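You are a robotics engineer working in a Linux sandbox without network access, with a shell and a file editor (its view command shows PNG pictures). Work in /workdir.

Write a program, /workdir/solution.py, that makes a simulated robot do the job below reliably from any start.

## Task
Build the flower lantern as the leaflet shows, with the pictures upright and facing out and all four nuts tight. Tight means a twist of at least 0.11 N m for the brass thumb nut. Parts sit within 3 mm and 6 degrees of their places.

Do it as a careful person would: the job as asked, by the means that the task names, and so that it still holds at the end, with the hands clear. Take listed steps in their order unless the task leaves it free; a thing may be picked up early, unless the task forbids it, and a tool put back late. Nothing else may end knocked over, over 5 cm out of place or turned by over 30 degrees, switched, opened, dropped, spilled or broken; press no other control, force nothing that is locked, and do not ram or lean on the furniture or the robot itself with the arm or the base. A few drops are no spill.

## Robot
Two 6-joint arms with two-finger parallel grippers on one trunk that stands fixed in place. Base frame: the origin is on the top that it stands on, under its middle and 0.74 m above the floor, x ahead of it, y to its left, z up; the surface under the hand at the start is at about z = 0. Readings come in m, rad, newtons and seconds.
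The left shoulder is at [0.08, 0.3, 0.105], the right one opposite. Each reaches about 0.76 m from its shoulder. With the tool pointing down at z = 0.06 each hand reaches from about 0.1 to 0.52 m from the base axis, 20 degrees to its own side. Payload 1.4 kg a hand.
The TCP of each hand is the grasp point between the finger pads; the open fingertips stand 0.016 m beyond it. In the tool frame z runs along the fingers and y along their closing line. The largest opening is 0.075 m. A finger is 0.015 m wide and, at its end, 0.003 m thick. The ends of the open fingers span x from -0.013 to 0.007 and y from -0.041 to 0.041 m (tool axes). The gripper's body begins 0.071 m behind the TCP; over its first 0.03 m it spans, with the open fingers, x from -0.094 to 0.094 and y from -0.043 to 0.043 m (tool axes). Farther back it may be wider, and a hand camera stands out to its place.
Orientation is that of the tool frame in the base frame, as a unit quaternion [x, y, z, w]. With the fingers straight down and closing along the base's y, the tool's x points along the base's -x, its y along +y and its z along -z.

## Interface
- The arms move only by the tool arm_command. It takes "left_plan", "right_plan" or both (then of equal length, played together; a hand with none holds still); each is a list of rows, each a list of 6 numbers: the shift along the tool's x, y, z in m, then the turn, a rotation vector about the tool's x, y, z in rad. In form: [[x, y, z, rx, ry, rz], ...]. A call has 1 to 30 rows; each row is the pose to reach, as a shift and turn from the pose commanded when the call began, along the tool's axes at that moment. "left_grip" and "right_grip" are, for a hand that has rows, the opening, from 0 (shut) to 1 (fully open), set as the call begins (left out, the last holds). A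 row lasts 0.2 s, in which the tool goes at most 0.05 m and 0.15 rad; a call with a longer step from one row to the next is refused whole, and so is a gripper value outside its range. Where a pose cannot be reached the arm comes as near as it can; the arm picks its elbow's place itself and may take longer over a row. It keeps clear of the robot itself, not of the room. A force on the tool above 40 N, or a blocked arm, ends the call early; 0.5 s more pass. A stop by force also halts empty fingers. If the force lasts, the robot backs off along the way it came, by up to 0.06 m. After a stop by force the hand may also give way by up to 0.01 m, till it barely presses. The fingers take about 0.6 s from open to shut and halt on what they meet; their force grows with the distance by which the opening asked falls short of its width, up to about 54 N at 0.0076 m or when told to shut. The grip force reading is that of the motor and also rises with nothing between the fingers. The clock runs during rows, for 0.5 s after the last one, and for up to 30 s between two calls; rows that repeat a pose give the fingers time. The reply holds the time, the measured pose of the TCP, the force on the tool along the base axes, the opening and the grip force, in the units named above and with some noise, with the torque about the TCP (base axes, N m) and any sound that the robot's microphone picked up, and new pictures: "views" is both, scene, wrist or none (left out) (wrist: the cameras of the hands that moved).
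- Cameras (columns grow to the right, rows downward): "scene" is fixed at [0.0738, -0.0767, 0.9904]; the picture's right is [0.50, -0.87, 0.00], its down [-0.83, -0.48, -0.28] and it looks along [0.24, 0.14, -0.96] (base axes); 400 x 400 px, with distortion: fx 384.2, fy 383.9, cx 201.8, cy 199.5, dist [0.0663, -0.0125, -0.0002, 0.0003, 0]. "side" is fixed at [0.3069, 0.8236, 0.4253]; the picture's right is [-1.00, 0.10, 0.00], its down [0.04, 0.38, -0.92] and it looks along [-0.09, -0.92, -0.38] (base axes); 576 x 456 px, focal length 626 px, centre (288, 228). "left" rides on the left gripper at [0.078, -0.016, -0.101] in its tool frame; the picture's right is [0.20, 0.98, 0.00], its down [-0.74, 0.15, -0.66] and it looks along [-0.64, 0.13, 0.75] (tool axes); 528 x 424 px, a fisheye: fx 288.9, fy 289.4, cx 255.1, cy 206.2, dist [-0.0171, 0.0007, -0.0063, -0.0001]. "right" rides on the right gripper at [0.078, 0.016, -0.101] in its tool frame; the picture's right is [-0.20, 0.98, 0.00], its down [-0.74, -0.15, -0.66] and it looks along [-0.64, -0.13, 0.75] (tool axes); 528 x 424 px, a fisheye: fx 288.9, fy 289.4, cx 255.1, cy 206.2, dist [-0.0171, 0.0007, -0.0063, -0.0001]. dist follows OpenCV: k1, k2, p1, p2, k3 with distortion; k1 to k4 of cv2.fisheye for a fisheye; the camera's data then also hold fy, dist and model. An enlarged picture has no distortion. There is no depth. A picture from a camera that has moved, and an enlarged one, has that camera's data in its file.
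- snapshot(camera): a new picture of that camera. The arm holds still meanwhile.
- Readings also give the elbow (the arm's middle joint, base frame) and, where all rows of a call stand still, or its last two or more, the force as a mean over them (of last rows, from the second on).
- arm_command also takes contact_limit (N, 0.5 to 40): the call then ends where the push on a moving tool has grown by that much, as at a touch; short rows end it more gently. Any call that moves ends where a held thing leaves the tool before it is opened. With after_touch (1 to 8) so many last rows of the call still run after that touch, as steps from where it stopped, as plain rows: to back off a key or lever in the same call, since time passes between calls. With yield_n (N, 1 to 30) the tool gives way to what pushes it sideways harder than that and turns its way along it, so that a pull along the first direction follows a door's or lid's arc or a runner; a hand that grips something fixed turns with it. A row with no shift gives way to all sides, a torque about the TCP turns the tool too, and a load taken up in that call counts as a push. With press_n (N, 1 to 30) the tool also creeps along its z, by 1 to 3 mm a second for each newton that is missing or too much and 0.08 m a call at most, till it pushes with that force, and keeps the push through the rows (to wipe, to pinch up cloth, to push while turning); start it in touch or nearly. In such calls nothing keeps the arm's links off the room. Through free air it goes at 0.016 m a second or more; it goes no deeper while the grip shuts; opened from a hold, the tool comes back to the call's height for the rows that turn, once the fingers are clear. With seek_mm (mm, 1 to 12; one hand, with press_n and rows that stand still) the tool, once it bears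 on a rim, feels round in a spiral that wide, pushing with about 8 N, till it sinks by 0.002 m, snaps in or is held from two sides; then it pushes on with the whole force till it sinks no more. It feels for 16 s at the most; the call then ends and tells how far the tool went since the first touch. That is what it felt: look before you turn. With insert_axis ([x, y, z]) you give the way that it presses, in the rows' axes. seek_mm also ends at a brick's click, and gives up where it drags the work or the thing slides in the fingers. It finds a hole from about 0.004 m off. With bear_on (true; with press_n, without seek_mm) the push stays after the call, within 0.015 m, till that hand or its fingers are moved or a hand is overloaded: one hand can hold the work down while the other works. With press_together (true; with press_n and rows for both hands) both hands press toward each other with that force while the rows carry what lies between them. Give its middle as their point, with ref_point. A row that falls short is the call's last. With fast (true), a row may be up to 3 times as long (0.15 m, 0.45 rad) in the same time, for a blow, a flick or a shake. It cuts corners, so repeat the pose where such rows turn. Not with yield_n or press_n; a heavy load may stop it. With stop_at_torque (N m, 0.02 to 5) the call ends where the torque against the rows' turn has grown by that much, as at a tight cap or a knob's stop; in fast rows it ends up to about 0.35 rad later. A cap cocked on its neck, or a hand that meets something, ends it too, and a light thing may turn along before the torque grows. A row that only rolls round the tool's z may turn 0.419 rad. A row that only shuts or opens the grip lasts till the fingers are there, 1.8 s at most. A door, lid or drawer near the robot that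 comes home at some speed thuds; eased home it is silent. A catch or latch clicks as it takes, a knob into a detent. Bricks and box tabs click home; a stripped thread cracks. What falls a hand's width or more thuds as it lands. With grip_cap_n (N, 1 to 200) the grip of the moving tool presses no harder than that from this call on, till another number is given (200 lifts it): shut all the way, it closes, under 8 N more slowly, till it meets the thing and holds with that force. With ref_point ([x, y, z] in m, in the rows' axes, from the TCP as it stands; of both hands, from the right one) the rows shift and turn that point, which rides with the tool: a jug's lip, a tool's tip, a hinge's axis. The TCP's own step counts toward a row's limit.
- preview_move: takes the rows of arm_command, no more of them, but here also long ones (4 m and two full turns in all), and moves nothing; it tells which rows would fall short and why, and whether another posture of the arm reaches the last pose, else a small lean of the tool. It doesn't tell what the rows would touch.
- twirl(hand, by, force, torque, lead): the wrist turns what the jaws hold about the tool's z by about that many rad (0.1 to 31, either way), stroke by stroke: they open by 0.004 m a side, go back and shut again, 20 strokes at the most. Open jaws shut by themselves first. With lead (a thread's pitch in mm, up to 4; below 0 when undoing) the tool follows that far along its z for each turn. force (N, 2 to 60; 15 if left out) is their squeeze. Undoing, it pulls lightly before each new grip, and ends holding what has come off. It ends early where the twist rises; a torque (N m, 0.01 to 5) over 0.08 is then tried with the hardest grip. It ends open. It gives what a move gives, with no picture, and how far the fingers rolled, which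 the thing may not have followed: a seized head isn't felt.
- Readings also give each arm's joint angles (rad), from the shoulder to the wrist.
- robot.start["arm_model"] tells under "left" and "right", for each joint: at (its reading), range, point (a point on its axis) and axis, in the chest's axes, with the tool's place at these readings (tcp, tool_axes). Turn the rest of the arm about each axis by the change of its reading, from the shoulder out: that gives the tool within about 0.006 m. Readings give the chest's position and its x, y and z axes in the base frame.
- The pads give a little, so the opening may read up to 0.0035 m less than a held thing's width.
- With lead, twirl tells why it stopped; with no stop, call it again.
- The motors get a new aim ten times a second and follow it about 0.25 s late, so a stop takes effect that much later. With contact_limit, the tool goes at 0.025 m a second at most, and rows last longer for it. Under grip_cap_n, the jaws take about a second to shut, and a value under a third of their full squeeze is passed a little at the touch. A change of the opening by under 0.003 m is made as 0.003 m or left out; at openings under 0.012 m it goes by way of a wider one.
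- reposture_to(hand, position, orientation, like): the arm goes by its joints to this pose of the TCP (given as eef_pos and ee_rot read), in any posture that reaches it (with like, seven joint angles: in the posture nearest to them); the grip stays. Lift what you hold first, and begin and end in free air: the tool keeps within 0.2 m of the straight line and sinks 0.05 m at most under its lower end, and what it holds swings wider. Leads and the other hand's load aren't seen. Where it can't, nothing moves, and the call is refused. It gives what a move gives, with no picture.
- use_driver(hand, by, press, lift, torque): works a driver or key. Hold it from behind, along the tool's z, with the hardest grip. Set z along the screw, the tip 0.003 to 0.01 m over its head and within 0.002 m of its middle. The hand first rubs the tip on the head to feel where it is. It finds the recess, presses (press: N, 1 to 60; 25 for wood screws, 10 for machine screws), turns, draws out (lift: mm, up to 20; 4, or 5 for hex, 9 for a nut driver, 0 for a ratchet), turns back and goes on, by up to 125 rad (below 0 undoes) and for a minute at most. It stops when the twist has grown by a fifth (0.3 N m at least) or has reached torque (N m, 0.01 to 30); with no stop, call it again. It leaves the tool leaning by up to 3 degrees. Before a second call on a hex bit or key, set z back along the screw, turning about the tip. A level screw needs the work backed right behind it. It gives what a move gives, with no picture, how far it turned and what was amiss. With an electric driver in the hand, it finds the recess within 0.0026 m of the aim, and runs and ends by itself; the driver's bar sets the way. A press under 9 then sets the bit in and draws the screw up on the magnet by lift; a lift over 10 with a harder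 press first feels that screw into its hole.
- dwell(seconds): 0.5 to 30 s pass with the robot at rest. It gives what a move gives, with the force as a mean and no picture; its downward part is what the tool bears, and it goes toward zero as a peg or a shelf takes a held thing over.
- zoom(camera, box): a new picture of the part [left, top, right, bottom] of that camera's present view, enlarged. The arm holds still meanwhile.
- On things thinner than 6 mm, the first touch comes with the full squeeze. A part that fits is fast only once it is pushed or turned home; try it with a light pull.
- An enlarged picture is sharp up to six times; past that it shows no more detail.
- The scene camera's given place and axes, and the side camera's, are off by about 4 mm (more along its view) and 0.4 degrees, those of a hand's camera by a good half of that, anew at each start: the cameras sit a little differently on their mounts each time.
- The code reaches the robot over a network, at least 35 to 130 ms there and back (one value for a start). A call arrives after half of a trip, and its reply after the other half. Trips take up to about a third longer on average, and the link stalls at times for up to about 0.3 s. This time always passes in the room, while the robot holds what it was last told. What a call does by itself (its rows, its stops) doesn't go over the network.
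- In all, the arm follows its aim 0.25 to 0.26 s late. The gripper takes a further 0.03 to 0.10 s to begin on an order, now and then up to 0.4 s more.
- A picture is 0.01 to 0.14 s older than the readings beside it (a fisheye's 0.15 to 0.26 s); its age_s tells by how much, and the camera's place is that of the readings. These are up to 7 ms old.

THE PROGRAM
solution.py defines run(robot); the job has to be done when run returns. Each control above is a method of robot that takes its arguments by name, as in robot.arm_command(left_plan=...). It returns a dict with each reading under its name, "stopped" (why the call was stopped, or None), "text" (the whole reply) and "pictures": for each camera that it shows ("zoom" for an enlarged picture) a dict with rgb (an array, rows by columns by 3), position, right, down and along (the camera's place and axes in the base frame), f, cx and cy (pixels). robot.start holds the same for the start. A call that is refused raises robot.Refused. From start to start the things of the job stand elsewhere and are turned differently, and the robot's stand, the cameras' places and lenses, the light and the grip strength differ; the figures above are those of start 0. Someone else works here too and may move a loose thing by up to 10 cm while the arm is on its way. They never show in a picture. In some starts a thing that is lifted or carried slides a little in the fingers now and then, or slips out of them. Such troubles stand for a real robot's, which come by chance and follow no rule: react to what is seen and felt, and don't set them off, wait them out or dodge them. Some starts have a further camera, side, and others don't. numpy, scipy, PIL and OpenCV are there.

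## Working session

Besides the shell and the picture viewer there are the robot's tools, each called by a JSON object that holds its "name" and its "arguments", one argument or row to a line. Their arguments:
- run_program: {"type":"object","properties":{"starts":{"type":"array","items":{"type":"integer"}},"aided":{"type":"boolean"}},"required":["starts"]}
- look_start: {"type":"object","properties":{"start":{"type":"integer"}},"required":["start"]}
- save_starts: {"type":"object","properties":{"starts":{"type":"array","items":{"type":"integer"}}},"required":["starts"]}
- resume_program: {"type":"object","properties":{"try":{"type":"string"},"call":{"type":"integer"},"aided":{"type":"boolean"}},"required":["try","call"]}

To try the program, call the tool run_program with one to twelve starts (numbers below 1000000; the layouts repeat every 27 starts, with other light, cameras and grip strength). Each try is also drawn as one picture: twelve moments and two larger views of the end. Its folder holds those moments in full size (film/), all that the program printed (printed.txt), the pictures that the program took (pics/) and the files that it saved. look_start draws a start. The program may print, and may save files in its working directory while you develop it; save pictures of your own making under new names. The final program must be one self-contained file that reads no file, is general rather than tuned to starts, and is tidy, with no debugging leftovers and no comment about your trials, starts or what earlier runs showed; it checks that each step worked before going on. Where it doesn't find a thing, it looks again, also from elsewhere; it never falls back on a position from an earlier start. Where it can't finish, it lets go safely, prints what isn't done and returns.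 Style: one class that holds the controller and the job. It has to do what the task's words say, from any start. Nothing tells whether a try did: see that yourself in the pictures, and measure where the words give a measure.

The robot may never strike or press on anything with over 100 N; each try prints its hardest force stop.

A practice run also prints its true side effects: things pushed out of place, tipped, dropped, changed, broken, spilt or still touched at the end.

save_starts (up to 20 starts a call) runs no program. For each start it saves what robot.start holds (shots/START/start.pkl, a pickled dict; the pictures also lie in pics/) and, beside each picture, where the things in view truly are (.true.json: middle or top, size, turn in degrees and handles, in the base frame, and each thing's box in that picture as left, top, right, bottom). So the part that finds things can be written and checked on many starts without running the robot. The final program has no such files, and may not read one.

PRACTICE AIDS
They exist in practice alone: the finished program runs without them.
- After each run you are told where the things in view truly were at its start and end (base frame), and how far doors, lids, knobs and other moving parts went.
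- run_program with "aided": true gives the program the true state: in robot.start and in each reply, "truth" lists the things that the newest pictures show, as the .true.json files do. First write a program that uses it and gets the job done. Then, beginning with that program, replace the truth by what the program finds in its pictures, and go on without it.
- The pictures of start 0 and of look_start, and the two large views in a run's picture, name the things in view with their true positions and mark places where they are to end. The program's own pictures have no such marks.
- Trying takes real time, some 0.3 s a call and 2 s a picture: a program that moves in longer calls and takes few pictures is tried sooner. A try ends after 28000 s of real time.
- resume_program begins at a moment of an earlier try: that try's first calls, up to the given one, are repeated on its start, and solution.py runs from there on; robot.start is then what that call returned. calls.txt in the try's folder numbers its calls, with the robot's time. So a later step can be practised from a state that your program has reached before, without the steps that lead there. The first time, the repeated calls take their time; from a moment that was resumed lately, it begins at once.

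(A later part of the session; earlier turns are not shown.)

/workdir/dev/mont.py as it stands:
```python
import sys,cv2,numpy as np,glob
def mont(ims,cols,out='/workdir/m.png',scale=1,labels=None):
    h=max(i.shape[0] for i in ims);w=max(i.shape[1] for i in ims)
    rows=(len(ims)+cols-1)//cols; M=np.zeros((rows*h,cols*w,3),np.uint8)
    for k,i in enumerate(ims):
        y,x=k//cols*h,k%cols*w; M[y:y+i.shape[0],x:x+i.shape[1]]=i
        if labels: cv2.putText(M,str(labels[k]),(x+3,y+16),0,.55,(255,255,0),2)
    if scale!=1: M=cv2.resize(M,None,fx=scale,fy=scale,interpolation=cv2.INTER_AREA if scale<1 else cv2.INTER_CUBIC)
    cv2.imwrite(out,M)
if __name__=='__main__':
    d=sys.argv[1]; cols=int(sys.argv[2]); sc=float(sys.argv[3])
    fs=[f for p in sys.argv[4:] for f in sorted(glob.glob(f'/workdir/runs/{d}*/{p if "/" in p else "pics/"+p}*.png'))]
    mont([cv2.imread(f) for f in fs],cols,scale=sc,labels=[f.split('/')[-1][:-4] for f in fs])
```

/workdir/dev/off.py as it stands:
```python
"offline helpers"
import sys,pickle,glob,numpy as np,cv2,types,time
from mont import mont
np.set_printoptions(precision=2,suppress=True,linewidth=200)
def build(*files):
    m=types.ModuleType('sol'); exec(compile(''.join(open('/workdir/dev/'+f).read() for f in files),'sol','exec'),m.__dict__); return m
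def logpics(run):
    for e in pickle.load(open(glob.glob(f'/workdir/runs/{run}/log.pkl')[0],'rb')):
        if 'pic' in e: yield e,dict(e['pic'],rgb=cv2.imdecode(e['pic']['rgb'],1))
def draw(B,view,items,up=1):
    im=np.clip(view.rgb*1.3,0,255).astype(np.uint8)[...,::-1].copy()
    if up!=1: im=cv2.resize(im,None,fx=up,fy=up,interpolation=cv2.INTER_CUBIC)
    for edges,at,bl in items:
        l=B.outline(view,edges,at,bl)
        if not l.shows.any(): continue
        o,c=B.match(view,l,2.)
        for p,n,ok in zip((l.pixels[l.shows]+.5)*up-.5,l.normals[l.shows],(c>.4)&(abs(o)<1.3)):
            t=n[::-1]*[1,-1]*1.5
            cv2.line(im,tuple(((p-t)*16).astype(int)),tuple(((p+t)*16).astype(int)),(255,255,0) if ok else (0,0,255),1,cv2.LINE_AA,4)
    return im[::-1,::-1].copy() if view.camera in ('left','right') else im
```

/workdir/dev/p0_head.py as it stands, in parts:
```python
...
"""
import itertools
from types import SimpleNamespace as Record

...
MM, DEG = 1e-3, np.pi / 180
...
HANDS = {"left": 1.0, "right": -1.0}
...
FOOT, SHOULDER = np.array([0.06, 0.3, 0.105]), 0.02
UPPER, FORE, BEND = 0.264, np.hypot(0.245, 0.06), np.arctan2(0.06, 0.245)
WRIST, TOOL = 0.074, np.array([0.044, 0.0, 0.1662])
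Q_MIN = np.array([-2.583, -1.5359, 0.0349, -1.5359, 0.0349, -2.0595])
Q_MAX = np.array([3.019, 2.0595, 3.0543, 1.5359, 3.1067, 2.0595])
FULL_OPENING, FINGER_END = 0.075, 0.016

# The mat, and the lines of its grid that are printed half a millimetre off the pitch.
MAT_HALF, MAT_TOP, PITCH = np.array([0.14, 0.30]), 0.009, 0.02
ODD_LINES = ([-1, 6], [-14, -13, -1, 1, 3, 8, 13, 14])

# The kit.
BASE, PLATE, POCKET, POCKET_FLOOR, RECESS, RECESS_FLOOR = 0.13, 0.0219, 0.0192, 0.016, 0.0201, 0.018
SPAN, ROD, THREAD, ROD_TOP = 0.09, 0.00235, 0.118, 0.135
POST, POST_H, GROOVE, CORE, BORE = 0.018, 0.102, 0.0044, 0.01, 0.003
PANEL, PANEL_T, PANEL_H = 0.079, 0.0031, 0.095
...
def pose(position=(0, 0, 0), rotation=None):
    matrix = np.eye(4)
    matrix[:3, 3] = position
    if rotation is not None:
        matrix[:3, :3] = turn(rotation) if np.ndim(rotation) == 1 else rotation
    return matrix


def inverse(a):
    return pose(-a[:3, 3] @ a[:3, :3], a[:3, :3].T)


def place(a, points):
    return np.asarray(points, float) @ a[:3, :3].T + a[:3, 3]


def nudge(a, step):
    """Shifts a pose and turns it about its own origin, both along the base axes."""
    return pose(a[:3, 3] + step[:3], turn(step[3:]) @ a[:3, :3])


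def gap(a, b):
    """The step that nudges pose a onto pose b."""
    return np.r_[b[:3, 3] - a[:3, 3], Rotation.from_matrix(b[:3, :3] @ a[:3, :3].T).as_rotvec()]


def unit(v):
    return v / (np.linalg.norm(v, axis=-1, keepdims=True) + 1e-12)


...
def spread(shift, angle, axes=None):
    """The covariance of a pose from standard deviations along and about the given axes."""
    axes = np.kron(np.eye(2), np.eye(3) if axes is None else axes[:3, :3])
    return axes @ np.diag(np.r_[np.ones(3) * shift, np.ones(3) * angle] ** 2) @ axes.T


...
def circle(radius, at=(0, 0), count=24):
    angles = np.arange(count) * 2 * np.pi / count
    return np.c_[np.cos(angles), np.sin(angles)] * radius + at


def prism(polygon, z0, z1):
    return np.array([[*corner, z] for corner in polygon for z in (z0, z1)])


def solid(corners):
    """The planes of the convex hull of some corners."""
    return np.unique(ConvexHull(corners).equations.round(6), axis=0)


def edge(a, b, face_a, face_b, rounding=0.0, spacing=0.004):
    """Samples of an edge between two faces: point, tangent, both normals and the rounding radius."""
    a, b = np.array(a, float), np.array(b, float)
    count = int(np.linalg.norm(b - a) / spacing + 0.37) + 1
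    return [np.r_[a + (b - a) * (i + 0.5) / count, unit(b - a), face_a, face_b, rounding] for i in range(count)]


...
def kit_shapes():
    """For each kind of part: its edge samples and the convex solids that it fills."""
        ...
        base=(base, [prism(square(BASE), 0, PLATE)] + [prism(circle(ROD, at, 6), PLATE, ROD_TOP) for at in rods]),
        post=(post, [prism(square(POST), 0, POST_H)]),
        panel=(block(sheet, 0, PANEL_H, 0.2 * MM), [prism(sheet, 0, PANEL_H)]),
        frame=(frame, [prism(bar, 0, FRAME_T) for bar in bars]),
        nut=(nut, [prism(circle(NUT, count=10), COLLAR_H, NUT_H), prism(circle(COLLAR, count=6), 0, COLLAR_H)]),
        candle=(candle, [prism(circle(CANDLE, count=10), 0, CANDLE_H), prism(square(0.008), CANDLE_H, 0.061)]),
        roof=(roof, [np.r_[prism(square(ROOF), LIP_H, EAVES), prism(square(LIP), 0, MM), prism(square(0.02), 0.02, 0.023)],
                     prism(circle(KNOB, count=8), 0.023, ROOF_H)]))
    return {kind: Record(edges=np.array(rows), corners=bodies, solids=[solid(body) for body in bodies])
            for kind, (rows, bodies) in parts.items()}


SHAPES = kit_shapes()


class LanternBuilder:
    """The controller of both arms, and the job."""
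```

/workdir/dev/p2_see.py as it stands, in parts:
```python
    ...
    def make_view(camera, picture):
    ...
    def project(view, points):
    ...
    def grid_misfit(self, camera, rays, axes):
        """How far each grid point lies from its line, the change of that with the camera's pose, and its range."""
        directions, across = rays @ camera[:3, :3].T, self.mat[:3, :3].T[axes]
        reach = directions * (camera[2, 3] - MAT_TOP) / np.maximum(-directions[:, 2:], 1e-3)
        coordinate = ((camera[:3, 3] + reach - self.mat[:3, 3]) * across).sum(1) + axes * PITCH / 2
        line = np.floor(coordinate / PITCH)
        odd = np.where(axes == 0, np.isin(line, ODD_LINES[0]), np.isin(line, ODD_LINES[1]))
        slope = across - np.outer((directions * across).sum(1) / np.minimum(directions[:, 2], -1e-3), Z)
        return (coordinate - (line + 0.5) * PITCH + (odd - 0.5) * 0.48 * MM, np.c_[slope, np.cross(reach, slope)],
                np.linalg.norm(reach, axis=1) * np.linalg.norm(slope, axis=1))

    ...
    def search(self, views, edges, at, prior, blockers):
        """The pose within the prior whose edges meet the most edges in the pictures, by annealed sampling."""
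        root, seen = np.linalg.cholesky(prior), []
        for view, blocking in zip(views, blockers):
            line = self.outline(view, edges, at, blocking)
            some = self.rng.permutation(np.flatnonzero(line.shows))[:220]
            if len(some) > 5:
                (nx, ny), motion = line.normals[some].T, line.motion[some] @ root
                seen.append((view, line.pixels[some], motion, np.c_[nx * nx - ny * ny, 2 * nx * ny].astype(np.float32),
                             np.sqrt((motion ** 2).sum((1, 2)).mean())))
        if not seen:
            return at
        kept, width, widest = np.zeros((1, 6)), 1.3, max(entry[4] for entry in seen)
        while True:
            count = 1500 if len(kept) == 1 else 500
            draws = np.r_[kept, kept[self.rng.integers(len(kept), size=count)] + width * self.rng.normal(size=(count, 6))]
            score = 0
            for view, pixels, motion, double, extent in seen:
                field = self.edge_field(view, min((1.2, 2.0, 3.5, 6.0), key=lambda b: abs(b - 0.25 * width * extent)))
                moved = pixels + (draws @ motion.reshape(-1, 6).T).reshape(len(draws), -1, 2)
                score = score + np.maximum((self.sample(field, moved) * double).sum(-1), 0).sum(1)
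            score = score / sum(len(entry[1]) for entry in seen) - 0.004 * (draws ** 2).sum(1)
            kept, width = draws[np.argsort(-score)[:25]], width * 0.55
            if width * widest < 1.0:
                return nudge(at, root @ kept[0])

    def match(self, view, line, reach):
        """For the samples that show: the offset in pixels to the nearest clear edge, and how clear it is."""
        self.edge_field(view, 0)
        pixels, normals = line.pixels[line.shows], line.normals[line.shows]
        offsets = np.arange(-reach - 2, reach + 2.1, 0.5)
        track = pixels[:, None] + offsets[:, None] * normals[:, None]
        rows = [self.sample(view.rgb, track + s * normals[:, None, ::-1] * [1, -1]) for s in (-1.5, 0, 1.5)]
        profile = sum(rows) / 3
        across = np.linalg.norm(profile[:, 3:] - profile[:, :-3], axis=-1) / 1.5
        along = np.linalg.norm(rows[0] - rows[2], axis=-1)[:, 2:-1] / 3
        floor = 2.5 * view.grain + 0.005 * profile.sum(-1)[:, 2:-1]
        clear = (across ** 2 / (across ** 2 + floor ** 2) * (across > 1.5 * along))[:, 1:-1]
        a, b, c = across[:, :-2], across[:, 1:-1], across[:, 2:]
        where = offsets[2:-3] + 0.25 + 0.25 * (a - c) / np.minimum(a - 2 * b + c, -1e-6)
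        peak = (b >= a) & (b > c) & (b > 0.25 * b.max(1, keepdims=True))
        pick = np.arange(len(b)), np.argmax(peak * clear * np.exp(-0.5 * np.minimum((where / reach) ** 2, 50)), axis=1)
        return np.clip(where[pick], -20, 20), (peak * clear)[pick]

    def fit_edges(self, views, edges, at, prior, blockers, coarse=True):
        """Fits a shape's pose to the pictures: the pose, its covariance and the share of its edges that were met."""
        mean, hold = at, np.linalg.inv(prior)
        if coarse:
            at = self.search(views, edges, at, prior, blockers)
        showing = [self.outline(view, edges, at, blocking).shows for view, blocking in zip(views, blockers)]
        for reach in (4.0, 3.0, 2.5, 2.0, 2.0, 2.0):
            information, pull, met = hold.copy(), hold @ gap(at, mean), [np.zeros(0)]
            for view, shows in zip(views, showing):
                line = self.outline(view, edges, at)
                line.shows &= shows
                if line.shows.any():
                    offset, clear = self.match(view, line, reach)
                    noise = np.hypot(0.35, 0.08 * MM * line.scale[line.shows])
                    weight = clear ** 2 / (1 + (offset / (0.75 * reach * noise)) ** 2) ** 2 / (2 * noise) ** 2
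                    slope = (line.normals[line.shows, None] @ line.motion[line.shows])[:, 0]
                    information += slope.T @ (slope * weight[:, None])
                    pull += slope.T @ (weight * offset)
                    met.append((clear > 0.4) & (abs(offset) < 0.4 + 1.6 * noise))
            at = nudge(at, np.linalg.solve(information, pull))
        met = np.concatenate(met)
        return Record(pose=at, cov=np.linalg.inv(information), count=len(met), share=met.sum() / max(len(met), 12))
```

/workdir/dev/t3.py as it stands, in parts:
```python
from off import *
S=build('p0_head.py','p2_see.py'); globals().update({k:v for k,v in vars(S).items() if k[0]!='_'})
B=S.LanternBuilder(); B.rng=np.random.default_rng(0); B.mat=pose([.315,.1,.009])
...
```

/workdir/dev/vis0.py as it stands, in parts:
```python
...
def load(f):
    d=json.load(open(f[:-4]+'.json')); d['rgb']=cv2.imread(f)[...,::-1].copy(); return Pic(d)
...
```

View /workdir/m.png

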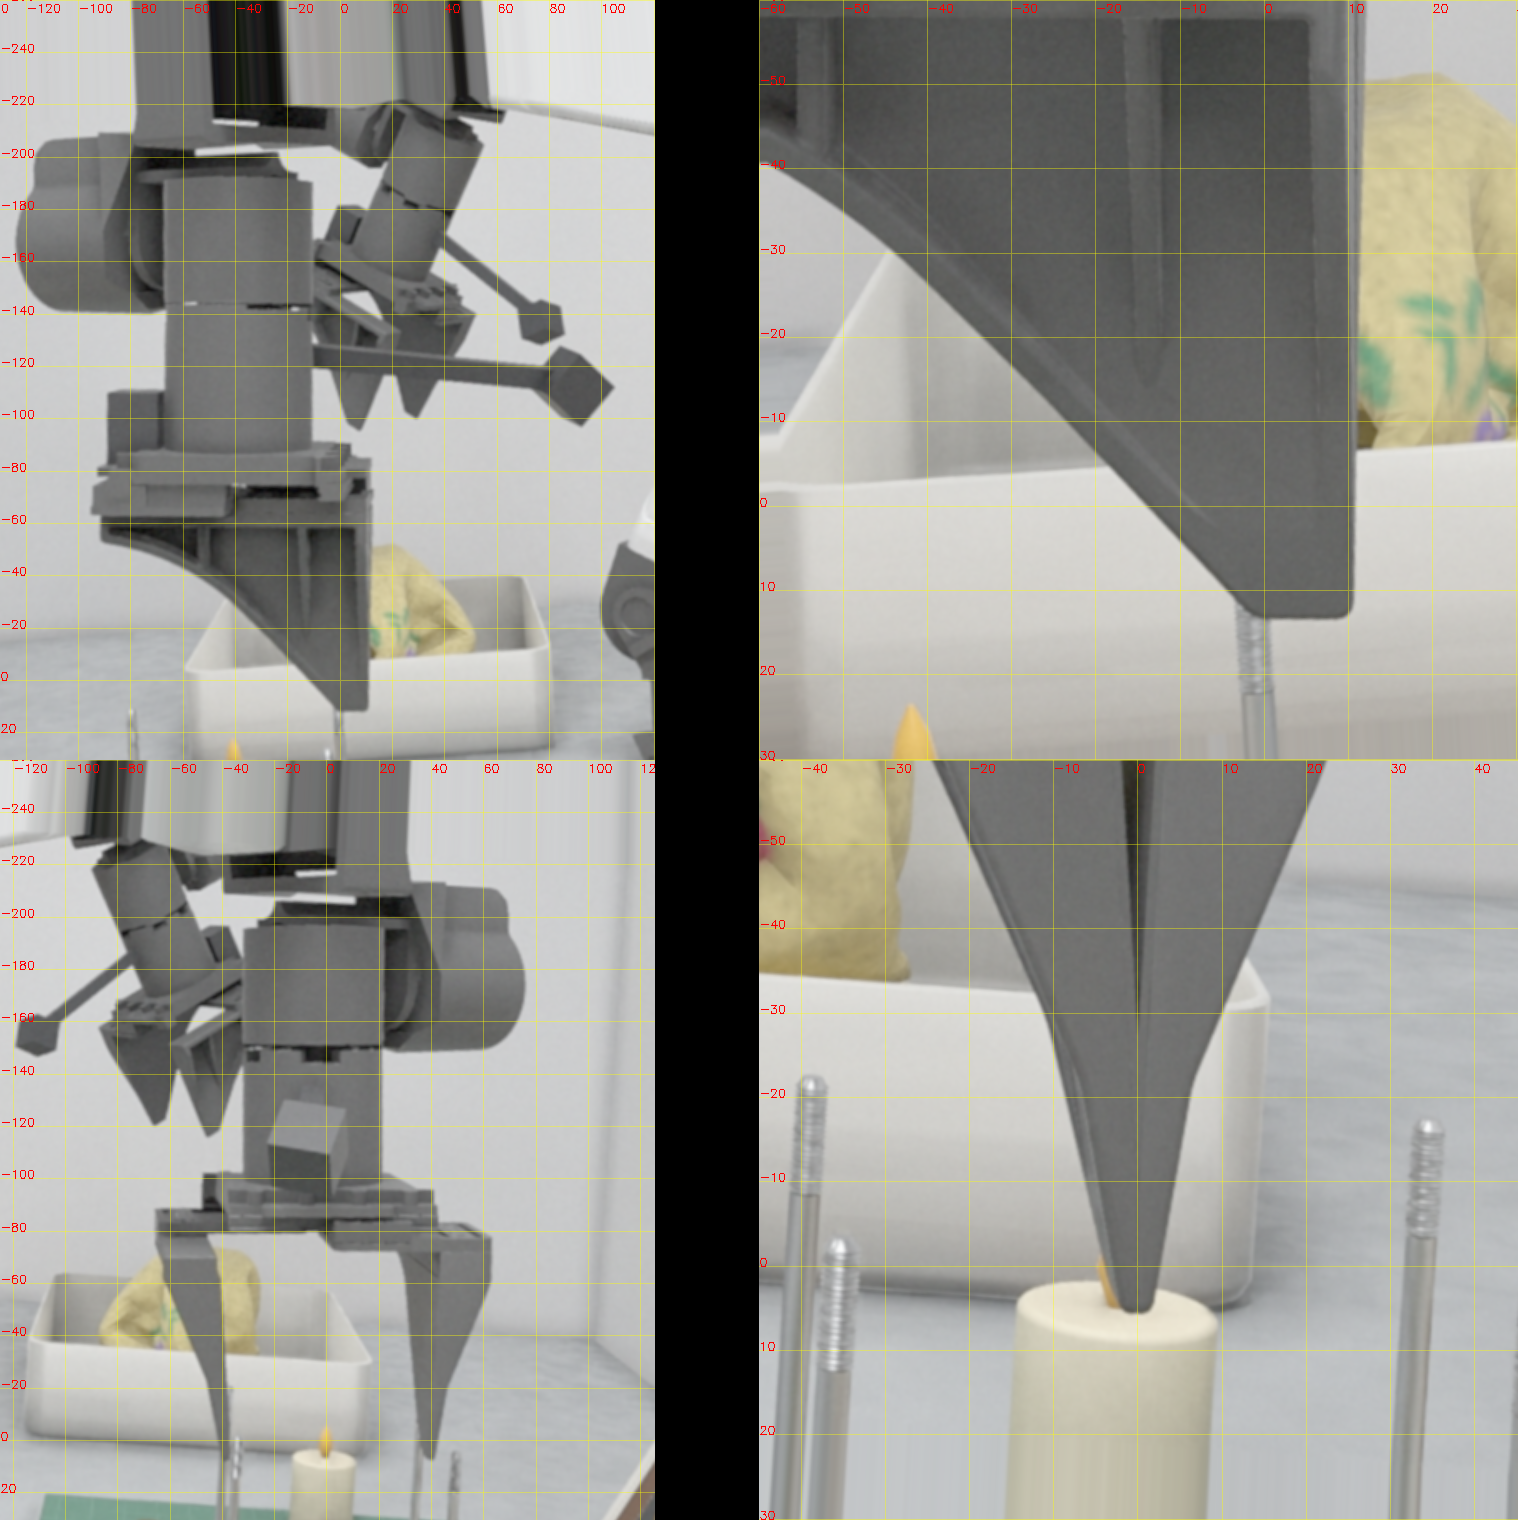

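```bash
cd /workdir/dev; python3 - <<'E'
import pickle,json
d=pickle.load(open('../shots/2/start.pkl','rb'))
print({k:(v if k!='rgb' else 0) for k,v in d['pictures']['left'].items()})
t=json.load(open('../shots/2/pics/000_scene.true.json'))
print(t.keys()); 
for x in t['things']:
    if 'nut' in x['name'] or 'base' in x['name']: print(x)
from off import *
e,p=list(logpics('007*'))[12]; print({k:v for k,v in p.items() if k!='rgb'})
for s in (0,1,9,13,16,22): print(s,pickle.load(open(f'../shots/{s}/start.pkl','rb'))['pictures']['scene']['position'])
ims=[cv2.resize(pickle.load(open(f'../shots/{s}/start.pkl','rb'))['pictures']['scene']['rgb'][...,::-1],None,fx=1.2,fy=1.2) for s in (1,8,9,13,16,22,11,18)]
mont(ims,4)
E
```

```text
{'position': array([0.3223, 0.281 , 0.2256]), 'right': array([-0.2038,  0.979 , -0.0019]), 'down': array([0.7538, 0.1582, 0.6378]), 'along': array([ 0.6247,  0.1286, -0.7702]), 'f': 288.9, 'cx': 255.1, 'cy': 206.2, 'fy': 289.4, 'dist': array([-0.0171,  0.0007, -0.0063, -0.0001]), 'model': 'fisheye', 'age_s': 0.214, 'rgb': 0}
dict_keys(['time_s', 'things'])
{'name': 'lantern base', 'centre': [0.365, 0.065, 0.077], 'size': [0.13, 0.13, 0.135], 'yaw': -111.0, 'tilt': 0, 'foot_top_z': [0.009, 0.144], 'box': [156, 132, 235, 219]}
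{'name': 'brass thumb nut', 'centre': [0.313, -0.06, 0.016], 'size': [0.018, 0.018, 0.014], 'yaw': 90.0, 'tilt': 0, 'foot_top_z': [0.009, 0.023], 'box': [228, 220, 237, 229]}
{'name': 'brass thumb nut', 'centre': [0.5, 0.012, 0.016], 'size': [0.018, 0.018, 0.014], 'yaw': -56.0, 'tilt': 0, 'foot_top_z': [0.009, 0.023], 'box': [240, 137, 248, 146]}
{'name': 'brass thumb nut', 'centre': [0.261, -0.06, 0.016], 'size': [0.018, 0.018, 0.014], 'yaw': 90.0, 'tilt': 0, 'foot_top_z': [0.009, 0.023], 'box': [216, 241, 224, 250]}
{'name': 'brass thumb nut', 'centre': [0.308, -0.289, 0.007], 'size': [0.018, 0.018, 0.014], 'yaw': 154.0, 'tilt': 180, 'foot_top_z': [0.0, 0.014], 'box': [317, 275, 327, 284]}
{'position': array([0.16, 0.21, 0.25]), 'right': array([-0.21,  0.98, -0.  ]), 'down': array([0.73, 0.16, 0.67]), 'along': array([ 0.65,  0.13, -0.75]), 'f': 358.2, 'cx': 252.4, 'cy': 423.3, 'age_s': 0.252}
0 [ 0.07 -0.08  0.99]
1 [0.3  0.51 0.85]
9 [-0.12 -0.25  1.39]
13 [ 0.14 -0.93  0.71]
16 [-0.22 -0.84  0.71]
22 [ 0.47 -0.4   1.37]
```

View /workdir/m.png

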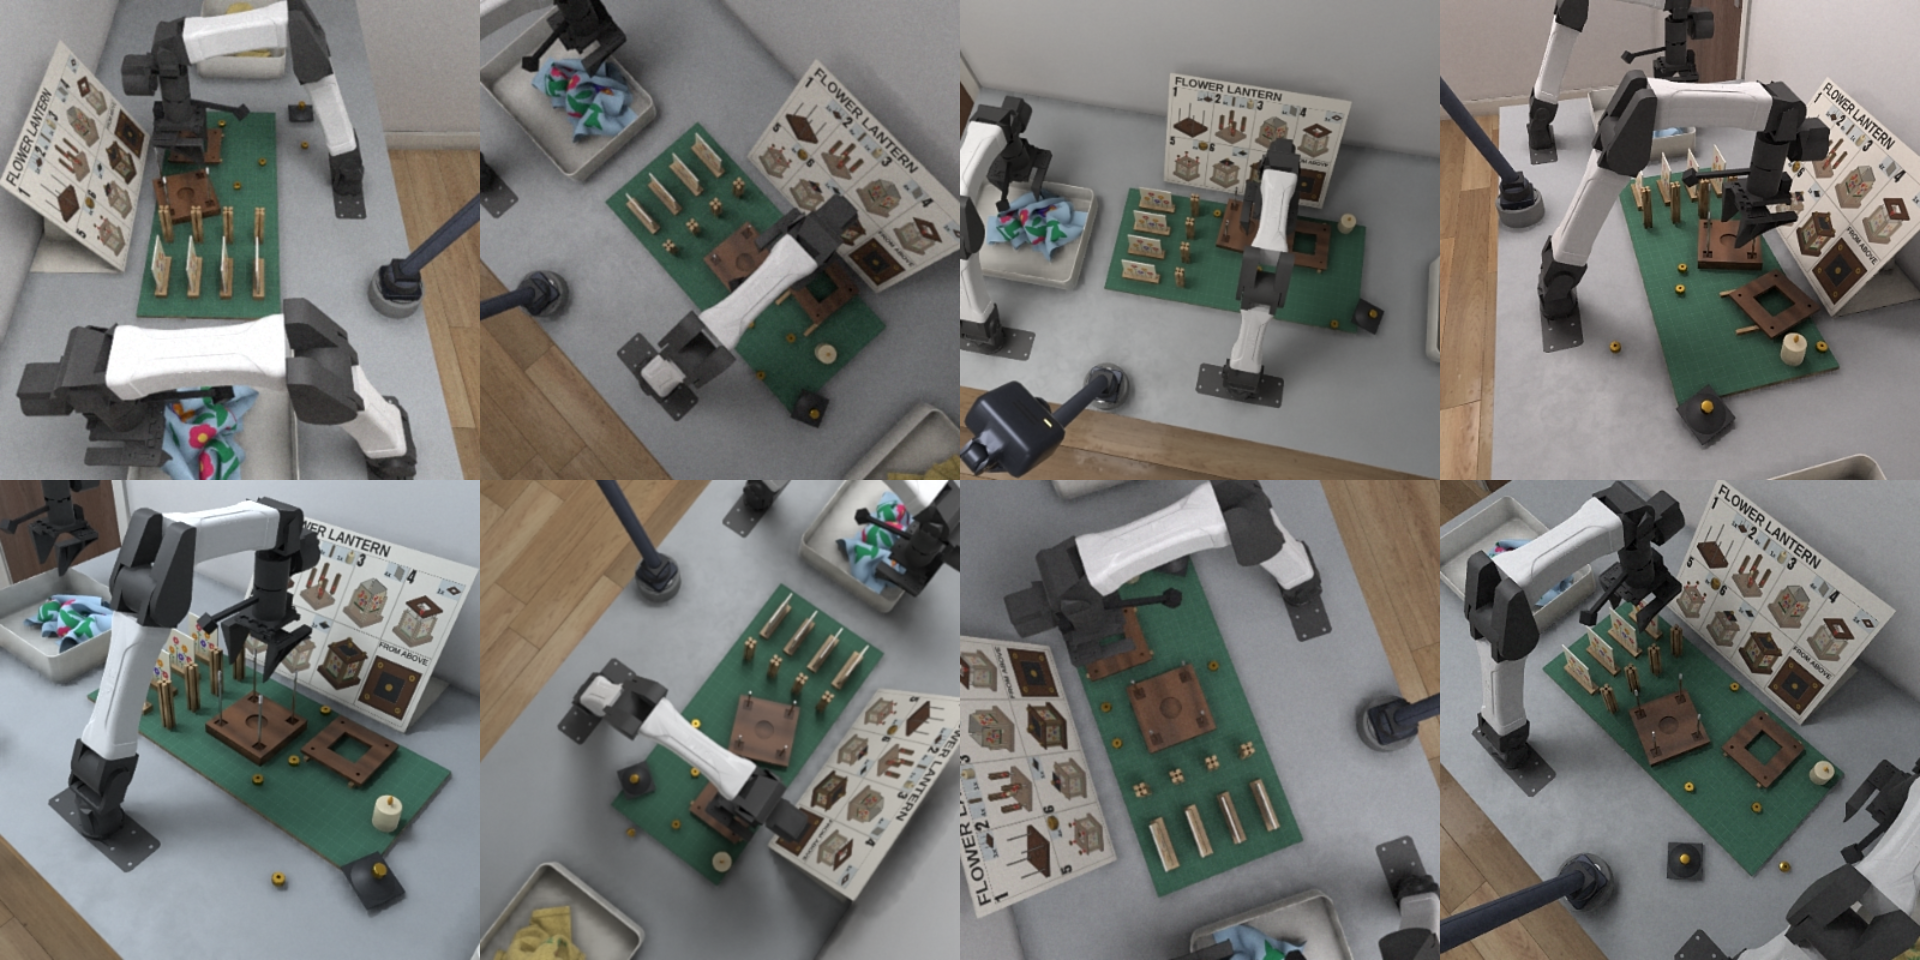

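```bash
cd /workdir/dev; python3 - <<'E'
s=open('p0_head.py').read()
s=s.replace('''def inverse(a):
    return pose(-a[:3, 3] @ a[:3, :3], a[:3, :3].T)
''','''def spin(axis, angles):
    """Turns about the x, y or z axis (0, 1, 2), one for each angle."""
    i, j = (axis + 1) % 3, (axis + 2) % 3
    matrix = np.tile(np.eye(4), (*np.shape(angles), 1, 1))
    matrix[..., i, i] = matrix[..., j, j] = np.cos(angles)
    matrix[..., j, i], matrix[..., i, j] = np.sin(angles), -np.sin(angles)
    return matrix


def leaning(position, heading, lean):
    """The tool with its fingers down, leaning toward a heading; its camera is then behind it."""
    return pose(position) @ spin(2, heading) @ spin(1, np.pi - lean)


def inverse(a):
    return np.linalg.inv(a)
''')
s=s.replace('''def unit(v):''','''def line(a, b, shift=0.01, angle=0.1):
    """The poses on the straight way from a to b, a left out, at most a shift and an angle apart."""
    step = gap(a, b)
    count = int(max(np.linalg.norm(step[:3]) / shift, np.linalg.norm(step[3:]) / angle)) + 1
    return np.array([nudge(a, step * (i + 1) / count) for i in range(count)])


def unit(v):''')
s=s.replace('''def edge(a, b,''','''def dots(corners, spacing=0.005):
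    """Points all over the convex hull of some corners."""
    points = []
    for a, b, c in corners[ConvexHull(corners).simplices]:
        a, b, c = min((a, b, c), (b, c, a), (c, a, b), key=lambda t: np.linalg.norm(t[1] - t[2]))
        u, v = [np.linspace(0, 1, int(np.linalg.norm(d) / spacing * 2) + 2) for d in (b - a, c - b)]
        points.append((a + u[:, None, None] * (b - a + v[:, None] * (c - b))).reshape(-1, 3))
    points = np.concatenate(points)
    points = points[np.argsort(-np.linalg.norm(points - corners.mean(0), axis=1))]
    return points[np.unique(np.round(points / spacing), axis=0, return_index=True)[1]]


def body(bodies, **more):
    """A rigid body made of convex solids, each given by its corners."""
    return Record(corners=np.concatenate(bodies), solids=[solid(corners) for corners in bodies],
                  dots=np.concatenate([dots(corners) for corners in bodies]), **more)


def edge(a, b,''')
s=s.replace('''    return {kind: Record(edges=np.array(rows), corners=bodies, solids=[solid(body) for body in bodies])
            for kind, (rows, bodies) in parts.items()}
''','''    return {kind: body(bodies, edges=np.array(rows)) for kind, (rows, bodies) in parts.items()}


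@functools.lru_cache(maxsize=None)
def gripper_shape(side, opening_mm):
    """The hand in its tool frame: the fingers' ends, their roots, rail, motors, camera and strut."""
    def slab(x0, x1, y0, y1, z):
        return [[x, y, z] for x in (x0, x1) for y in (y0, y1)]

    half, eye = opening_mm / 2, -18 * side
    ends = [slab(-5.5, 7, s * half, s * (half + 2.5), 16) + slab(-33, 7, s * half, s * (half + 6.5), -12) for s in (1, -1)]
    roots = [end[4:] + slab(-96, 8, s * (half + 1), s * (half + 24), -50) + slab(-96, 8, s * half, s * (half + 25), -69)
             for s, end in zip((1, -1), ends)]
    rest = [slab(-97, 8, -38, 38, -58) + slab(-97, 8, -43, 43, -72) + slab(-97, 8, -43, 43, -86),
            np.r_[prism(circle(31, (-44, 0), 8), -140, -86), slab(-93, -70, -25, 25, -108)],
            prism(circle(88, (-44, 0), 8), -230, -136),
            slab(70, 104, eye - 15, eye + 15, -112) + slab(86, 90, eye - 15, eye + 15, -129) + slab(84, 94, eye - 15, eye + 15, -95),
            slab(-14, -13, -6, 6, -117) + slab(-14, -13, -6, 6, -127) + slab(75, 76, eye - 5, eye + 5, -108) + slab(75, 76, eye - 5, eye + 5, -118)]
    bodies = [np.array(corners) * MM for corners in ends + roots + rest]
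    return Record(corners=np.concatenate(bodies), solids=[solid(corners) for corners in bodies])
''')
s=s.replace("import itertools\n","import functools\nimport itertools\n")
s=s.replace('''class LanternBuilder:
    """The controller of both arms, and the job."""
''','''class Trouble(Exception):
    """A step that did not work out."""


class LanternBuilder:
    """The controller of both arms, and the job."""

    def __init__(self, robot):
        self.robot, self.rng = robot, np.random.default_rng(0)
        self.mat, self.things, self.base, self.stopped = None, [], None, None
        self.arms = {}
        for name, side in HANDS.items():
            lens = self.make_view(name, robot.start["pictures"][name])
            self.arms[name] = Record(name=name, side=side, lens=lens, q=None, lash=np.zeros(6), bias=np.zeros(6),
                                     error=np.zeros(len(ERROR_SIZES)), cov=np.diag(ERROR_SIZES ** 2),
                                     anchored=False, held=None, in_hand=None, width=FULL_OPENING)
        self.take_readings(robot.start)
        for arm in self.arms.values():
            arm.command, arm.mount = arm.read, inverse(arm.read) @ arm.lens.read
''')
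s=s.replace('''FULL_OPENING, FINGER_END = 0.075, 0.016
''','''FULL_OPENING, FINGER_END = 0.075, 0.016
STICTION, BACKLASH = np.array([4.0, 3.5, 4.0, 5.0, 4.0, 4.0]) * 1e-3, 0.1 * DEG

# An arm's error model, with the expected size of each term: the pose of its foot, each joint's offset, gain,
# backlash and passing play, the sag of the three pitch joints, and the pose of its camera on the mount.
FOOT_ERROR, OFFSET, GAIN, LASH, PLAY, SAG, MOUNT = [slice(a, b) for a, b in itertools.pairwise((0, 6, 12, 18, 24, 30, 33, 39))]
ERROR_SIZES = np.repeat([7 * MM, 0.7 * DEG, 1.8 * DEG, 0.007, 0.08 * DEG, 0.06 * DEG, 0.02, 2.5 * MM, 0.3 * DEG],
                        [3, 3, 6, 6, 6, 6, 3, 3, 3])
Q_USUAL = np.array([0.0, 0.1, 1.5, 1.2, 1.57, 0.0])
''')
open('p0_head.py','w').write(s)
s=open('p2_see.py').read()
s=s.replace("line = self.outline","trace = self.outline").replace("line.","trace.").replace("self.match(view, line,","self.match(view, trace,").replace("def match(self, view, line,","def match(self, view, trace,")
s=s.replace("line = np.floor(coordinate","index = np.floor(coordinate").replace("np.isin(line,","np.isin(index,").replace("(line + 0.5)","(index + 0.5)")
open('p2_see.py','w').write(s)
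E
cat > p1_arm.py <<'E'
    # ------------------------------------------------------------------ kinematics and the arms' errors

    @staticmethod
    def forward(arm, q):
        """The tool's poses for joint angles."""
        q, s = np.moveaxis(q, -1, 0), arm.side
        return (pose(FOOT * [1, s, 1]) @ spin(2, -s * q[0]) @ pose(X * SHOULDER) @ spin(1, q[1]) @ pose(Z * UPPER)
                @ spin(1, q[2] - BEND) @ pose(Z * FORE) @ spin(1, q[3] + BEND) @ pose(Z * WRIST)
                @ spin(0, -s * (q[4] - np.pi / 2)) @ spin(2, -s * q[5]) @ pose(TOOL))

    @staticmethod
    def joints(arm, tools):
        """The joint angles for tool poses; beyond the arm's reach, the elbow's is out of range."""
        s = arm.side
        x, y, z = np.moveaxis(tools[..., :3, 3] - tools[..., :3, :3] @ TOOL - FOOT * [1, s, 1], -1, 0)
        swing = np.arctan2(y, x)
        rest = spin(2, -swing) @ tools
        pitch, sway = np.arctan2(rest[..., 0, 2], rest[..., 2, 2]) % (2 * np.pi), -np.arcsin(np.clip(rest[..., 1, 2], -1, 1))
        rest = spin(0, -sway) @ spin(1, -pitch) @ rest
        out, up = np.hypot(x, y) - SHOULDER - WRIST * np.sin(pitch), z - WRIST * np.cos(pitch)
        elbow = np.arccos(np.clip((out ** 2 + up ** 2 - UPPER ** 2 - FORE ** 2) / (2 * UPPER * FORE), -1, 1))
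        shoulder = np.arctan2(out, up) - np.arctan2(FORE * np.sin(elbow), UPPER + FORE * np.cos(elbow))
        elbow = np.where(elbow < 0.3, -1.0, elbow + BEND)
        return np.stack([-s * swing, shoulder, elbow, pitch - shoulder - elbow, np.pi / 2 - s * sway,
                         -s * np.arctan2(rest[..., 1, 0], rest[..., 0, 0])], -1)

    @staticmethod
    def slack(q):
        return np.minimum(q - Q_MIN, Q_MAX - q).min(-1)

    @staticmethod
    def joint_error(arm, q, error):
        pitches = np.cumsum(q[..., 1:4], -1) - [0, BEND, 0]
        levers = np.cumsum((np.sin(pitches) * [UPPER, FORE, 0.15])[..., ::-1], -1)[..., ::-1]
        total = error[OFFSET] + error[GAIN] * (q - Q_USUAL) + error[LASH] * arm.lash + error[PLAY]
        total[..., 1:4] += error[SAG] * (levers - [0.3, 0.27, 0.03])
        return total

    @staticmethod
    def foot_error(arm, error):
        foot = FOOT * [1, arm.side, 1]
        return pose(foot + error[FOOT_ERROR][:3], error[FOOT_ERROR][3:]) @ pose(-foot)

    def tool(self, arm, q=None, error=None):
        """Where the tool truly is, now or at other readings."""
        q, error = arm.q if q is None else q, arm.error if error is None else error
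        return self.foot_error(arm, error) @ self.forward(arm, q + self.joint_error(arm, q, error))

    def eye(self, arm, error=None):
        """Where a hand's camera truly is."""
        error = arm.error if error is None else error
        return self.tool(arm, error=error) @ arm.mount @ pose(error[MOUNT][:3], error[MOUNT][3:])

    def aim(self, arm, tools):
        """The readings at which the tool truly has these poses."""
        q = self.joints(arm, inverse(self.foot_error(arm, arm.error)) @ tools)
        return q - self.joint_error(arm, q - self.joint_error(arm, q, arm.error), arm.error)

    def eye_slope(self, arm):
        eye = self.eye(arm)
        return np.array([gap(eye, self.eye(arm, arm.error + step)) for step in 1e-5 * np.eye(len(arm.error))]).T / 1e-5

    def eye_cov(self, arm):
        slope = self.eye_slope(arm)
        return slope @ arm.cov @ slope.T

    def learn(self, arm, eye, information):
        """Updates an arm's error model with a measured pose of its camera (an iterated Kalman step)."""
        before, noise = arm.error, inverse(information + np.eye(6)) + spread(0.05 * MM, 0.02 * DEG)
        for _ in range(2):
            slope = self.eye_slope(arm)
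            gain = arm.cov @ slope.T @ inverse(slope @ arm.cov @ slope.T + noise)
            arm.error = before + gain @ (gap(self.eye(arm), eye) + slope @ (arm.error - before))
        cov = arm.cov - gain @ slope @ arm.cov
        arm.cov = (cov + cov.T) / 2

    def set_reading(self, arm, read):
        """Takes a new reading of the tool; the joints' play is forgotten as they move."""
        arm.read, q = read, self.joints(arm, read)
        if arm.q is not None:
            keep = np.ones(len(arm.error))
            keep[PLAY] = np.exp(-np.maximum(abs(q - arm.q) - 0.001, 0) / 0.15 - 0.002)
            arm.error = arm.error * keep
            arm.cov = arm.cov * np.outer(keep, keep) + np.diag((1 - keep ** 2) * ERROR_SIZES ** 2)
            arm.lash = np.clip(arm.lash + (q - arm.q) / BACKLASH, -1, 1)
        arm.q = q

    # ------------------------------------------------------------------ moving

    def take_readings(self, reply):
        self.stopped = reply.get("stopped")
        for name, arm in self.arms.items():
            self.set_reading(arm, pose(reply[name + "_eef_pos"], Rotation.from_quat(reply[name + "_ee_rot"]).as_matrix()))
            arm.opening, arm.force, arm.torque = (np.array(reply[f"{name}_{key}"]) for key in ("opening", "contact_force", "torque"))

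    def send(self, arm, reads, width=None, **options):
        """Commands a row of poses, given as readings. Returns whether the robot went through with them."""
        if width is not None:
            arm.width = min(width, FULL_OPENING)
            options[arm.name + "_grip"] = arm.width / FULL_OPENING
        for first in range(0, len(reads), 30):
            steps = inverse(arm.command) @ reads[first:first + 30]
            rows = np.c_[steps[:, :3, 3], Rotation.from_matrix(steps[:, :3, :3]).as_rotvec()]
            self.take_readings(self.robot.arm_command(**{arm.name + "_plan": rows.tolist()}, **options))
            if self.stopped:
                arm.command, arm.bias = arm.read, np.zeros(6)
                return False
            arm.command = reads[first:first + 30][-1]
        return True

    def follow(self, arm, corners, stride=0.045, hold=1, **options):
        """Moves along straight lines between joint angles, in rows no longer than a stride."""
        path, most = [self.joints(arm, arm.command)], 0.4 if options.get("fast") else 0.135
        for corner in corners:
            count = 1
            while True:
                leg = np.linspace(path[-1], corner, count + 1)
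                reads = self.forward(arm, leg)
                turns = Rotation.from_matrix(reads[:-1, :3, :3].transpose(0, 2, 1) @ reads[1:, :3, :3]).magnitude()
                longest = max(np.linalg.norm(np.diff(reads[:, :3, 3], axis=0), axis=1).max() / stride, turns.max() / most)
                if longest <= 1:
                    break
                count = max(count + 1, int(count * longest))
            path += list(leg[1:])
        return self.send(arm, self.forward(arm, np.array(path[1:] + path[-1:] * hold)), **options)

    def glide(self, arm, *targets, stride=0.015, **options):
        """Moves the tool along straight lines, leading each joint by what its friction holds back."""
        stops = [self.tool(arm), *targets]
        path = self.aim(arm, np.concatenate([line(a, b, stride, 0.11) for a, b in itertools.pairwise(stops)]))
        if self.slack(path).min() < -0.004:
            raise Trouble("a pose is out of reach")
        lead = STICTION * np.tanh(np.diff(np.r_[[arm.q], path], axis=0) * (len(path) / 0.001))
        return self.follow(arm, np.clip(path + lead + arm.bias, Q_MIN, Q_MAX), **options)

    def settle(self, arm, target, points=((0, 0, 0),), within=0.3 * MM, tries=6):
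        """Repeats a move till some points of the tool frame are where they should be. Returns how far off they are."""
        for attempt in range(tries + 1):
            off = np.linalg.norm((place(self.tool(arm), points) - place(target, points)) * [1, 1, 0.5], axis=1).max()
            if off < within or attempt == tries:
                return off
            before, goal = arm.q, self.aim(arm, target)
            self.glide(arm, target, hold=0)
            stuck = abs(arm.q - before) < 0.5 * abs(goal - before)
            arm.bias = np.clip(arm.bias + np.clip(goal - arm.q, -0.004, 0.004) * np.where(stuck, 0.7, 0.3), -0.03, 0.03)

    def grip(self, arm, width, force=200, rows=2):
        """Opens or shuts the fingers where they are."""
        self.send(arm, np.array([arm.command] * rows), width, grip_cap_n=force)

    # ------------------------------------------------------------------ keeping clear

    def obstacles(self, skip=()):
        """Points on everything that stands in the way."""
        clouds = [place(thing.pose, thing.shape.dots) for thing in self.things
                  if thing.state != "held" and not any(thing is other for other in skip)]
        return np.concatenate(clouds + [POLE])

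    def clearance(self, parts, cloud, floor=True):
        """The least distance of shapes, each at a row of poses, from a cloud of points, the floor and the leaflet."""
        least = 0.03
        for shape, poses in parts:
            corners = shape.corners @ poses[:, :3, :3].transpose(0, 2, 1) + poses[:, None, :3, 3]
            on_mat = place(inverse(self.mat), corners)
            over = (abs(on_mat[..., :2]) < MAT_HALF + 0.003).all(-1)
            leaflet = (MAT_HALF[0] + LEAFLET_GAP - on_mat[..., 0]) * np.cos(LEAFLET_LEAN) + corners[..., 2] * np.sin(LEAFLET_LEAN)
            least = min(least, leaflet.min(), (corners[..., 2] - over * MAT_TOP).min() + (0.002 if floor else 0.03))
            for at, low, high in zip(poses, corners.min(1) - least, corners.max(1) + least):
                near = cloud[((cloud > low) & (cloud < high)).all(1)]
                if len(near):
                    local = np.c_[(near - at[:3, 3]) @ at[:3, :3], np.ones(len(near))].T
                    least = min(least, *((planes @ local).max(0).min() for planes in shape.solids))
                if least < 0:
                    return least
        return least

    def hand_clearance(self, arm, tools, cloud, width=None):
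        """The clearance of a hand at a row of poses, with what it holds unless another opening is given."""
        parts = [(gripper_shape(arm.side, round((arm.opening if width is None else width) / MM)), tools)]
        if arm.held and width is None:
            parts.append((arm.held.shape, tools @ arm.in_hand))
        return self.clearance(parts, cloud)

    def travel(self, arm, target, width=None):
        """Goes to a pose by the shortest of several ways that keeps clear of everything."""
        start, goal, cloud = arm.q, self.aim(arm, target), self.obstacles()
        if self.slack(goal) < 0:
            raise Trouble("a pose is out of reach")

        def clear(a, b, enough):
            path = np.linspace(a, b, int(np.sum(abs(b - a) * [0.45, 0.45, 0.35, 0.25, 0.2, 0.13]) / 0.012) + 2)
            tools = self.tool(arm, path)
            return self.slack(b) > -0.001 and all(
                self.hand_clearance(arm, tools[k::3], cloud, opening) >= enough
                for opening in {None, width} for k in range(min(3, len(tools))))

        def raised(q, by):
            at = self.tool(arm, q)
            straight = self.aim(arm, pose(Z * by) @ at)
            return straight if self.slack(straight) > 0.02 else q - np.eye(6)[1] * by / 0.33

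        tight = self.hand_clearance(arm, self.tool(arm, np.array([start, goal])), cloud, width)
        ways = [[raised(start, a), raised(goal, b)] for a, b in itertools.product((0, 0.03, 0.06, 0.1, 0.15, 0.2), repeat=2)]
        ways.sort(key=lambda way: sum(np.linalg.norm(b - a) for a, b in itertools.pairwise([start, *way, goal])))
        for way in ways[:12]:
            ways += [[way[0], (way[0] + way[1]) / 2 + self.rng.normal(size=6) * 0.2 - np.eye(6)[1] * 0.3, way[1]] for _ in range(3)]
        for enough in (0.012, 0.004):
            known = {}
            for way in ways:
                stops = [start, *way, goal]
                legs = [(a, b, min(enough, tight - 0.001) if a is start or b is goal else enough)
                        for a, b in itertools.pairwise(stops) if np.any(a != b)]
                if all(known[key] if (key := (*a, *b)) in known else known.setdefault(key, clear(a, b, least))
                       for a, b, least in legs):
                    if not self.follow(arm, [b + arm.bias for _, b, _ in legs] or [goal], width=width):
                        raise Trouble(f"the {arm.name} hand was stopped on its way")
                    return
        raise Trouble(f"the {arm.name} hand finds no free way")

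E
python3 - <<'E'
s=open('/workdir/dev/p0_head.py').read()
s=s.replace("SHAPES = kit_shapes()\n","SHAPES = kit_shapes()\nPOLE = dots(np.r_[prism(circle(0.05, (-0.01, 0), 8), 0, 0.05), prism(circle(0.03, (0, 0), 8), 0.35, 0.4)], 0.015)\n")
s=s.replace("ODD_LINES = (","LEAFLET_GAP, LEAFLET_LEAN = 0.012, 25 * DEG\nODD_LINES = (")
open('/workdir/dev/p0_head.py','w').write(s)
E
cat > t7.py <<'E'
from t3 import *
# leaflet + pole overlay on side/scene pictures
import json
ims=[]
for s in (0,1,9,16):
    d=pickle.load(open(f'../shots/{s}/start.pkl','rb')); th=json.load(open(f'../shots/{s}/pics/000_side.true.json'))['things']+json.load(open(f'../shots/{s}/pics/000_scene.true.json'))['things']
    P=np.unique([t['centre'] for t in th if 'post' in t['name']],axis=0); c=P.mean(0)-[0,.125,0]; print(s,len(P),c)
    for cam in ('scene','side'):
        v=B.make_view(cam,d['pictures'][cam]); im=v.rgb[...,::-1].astype(np.uint8).copy()
        for y in (-.2,.2):
            for p in B.project(v,[[c[0]+.152+z*np.tan(25*DEG),c[1]+y,z] for z in np.arange(0,.26,.02)]): cv2.circle(im,tuple(p.astype(int)),1,(0,0,255),-1)
        for p in B.project(v,S.POLE): cv2.circle(im,tuple(p.astype(int)),0,(0,255,255),-1)
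        ims.append(im)
mont(ims,4,scale=.85)
E
python3 t7.py
```

```text
Traceback (most recent call last):
  File "/workdir/dev/t7.py", line 1, in <module>
    from t3 import *
  File "/workdir/dev/t3.py", line 3, in <module>
    B=S.LanternBuilder(); B.rng=np.random.default_rng(0); B.mat=pose([.315,.1,.009])
TypeError: LanternBuilder.__init__() missing 1 required positional argument: 'robot'
```

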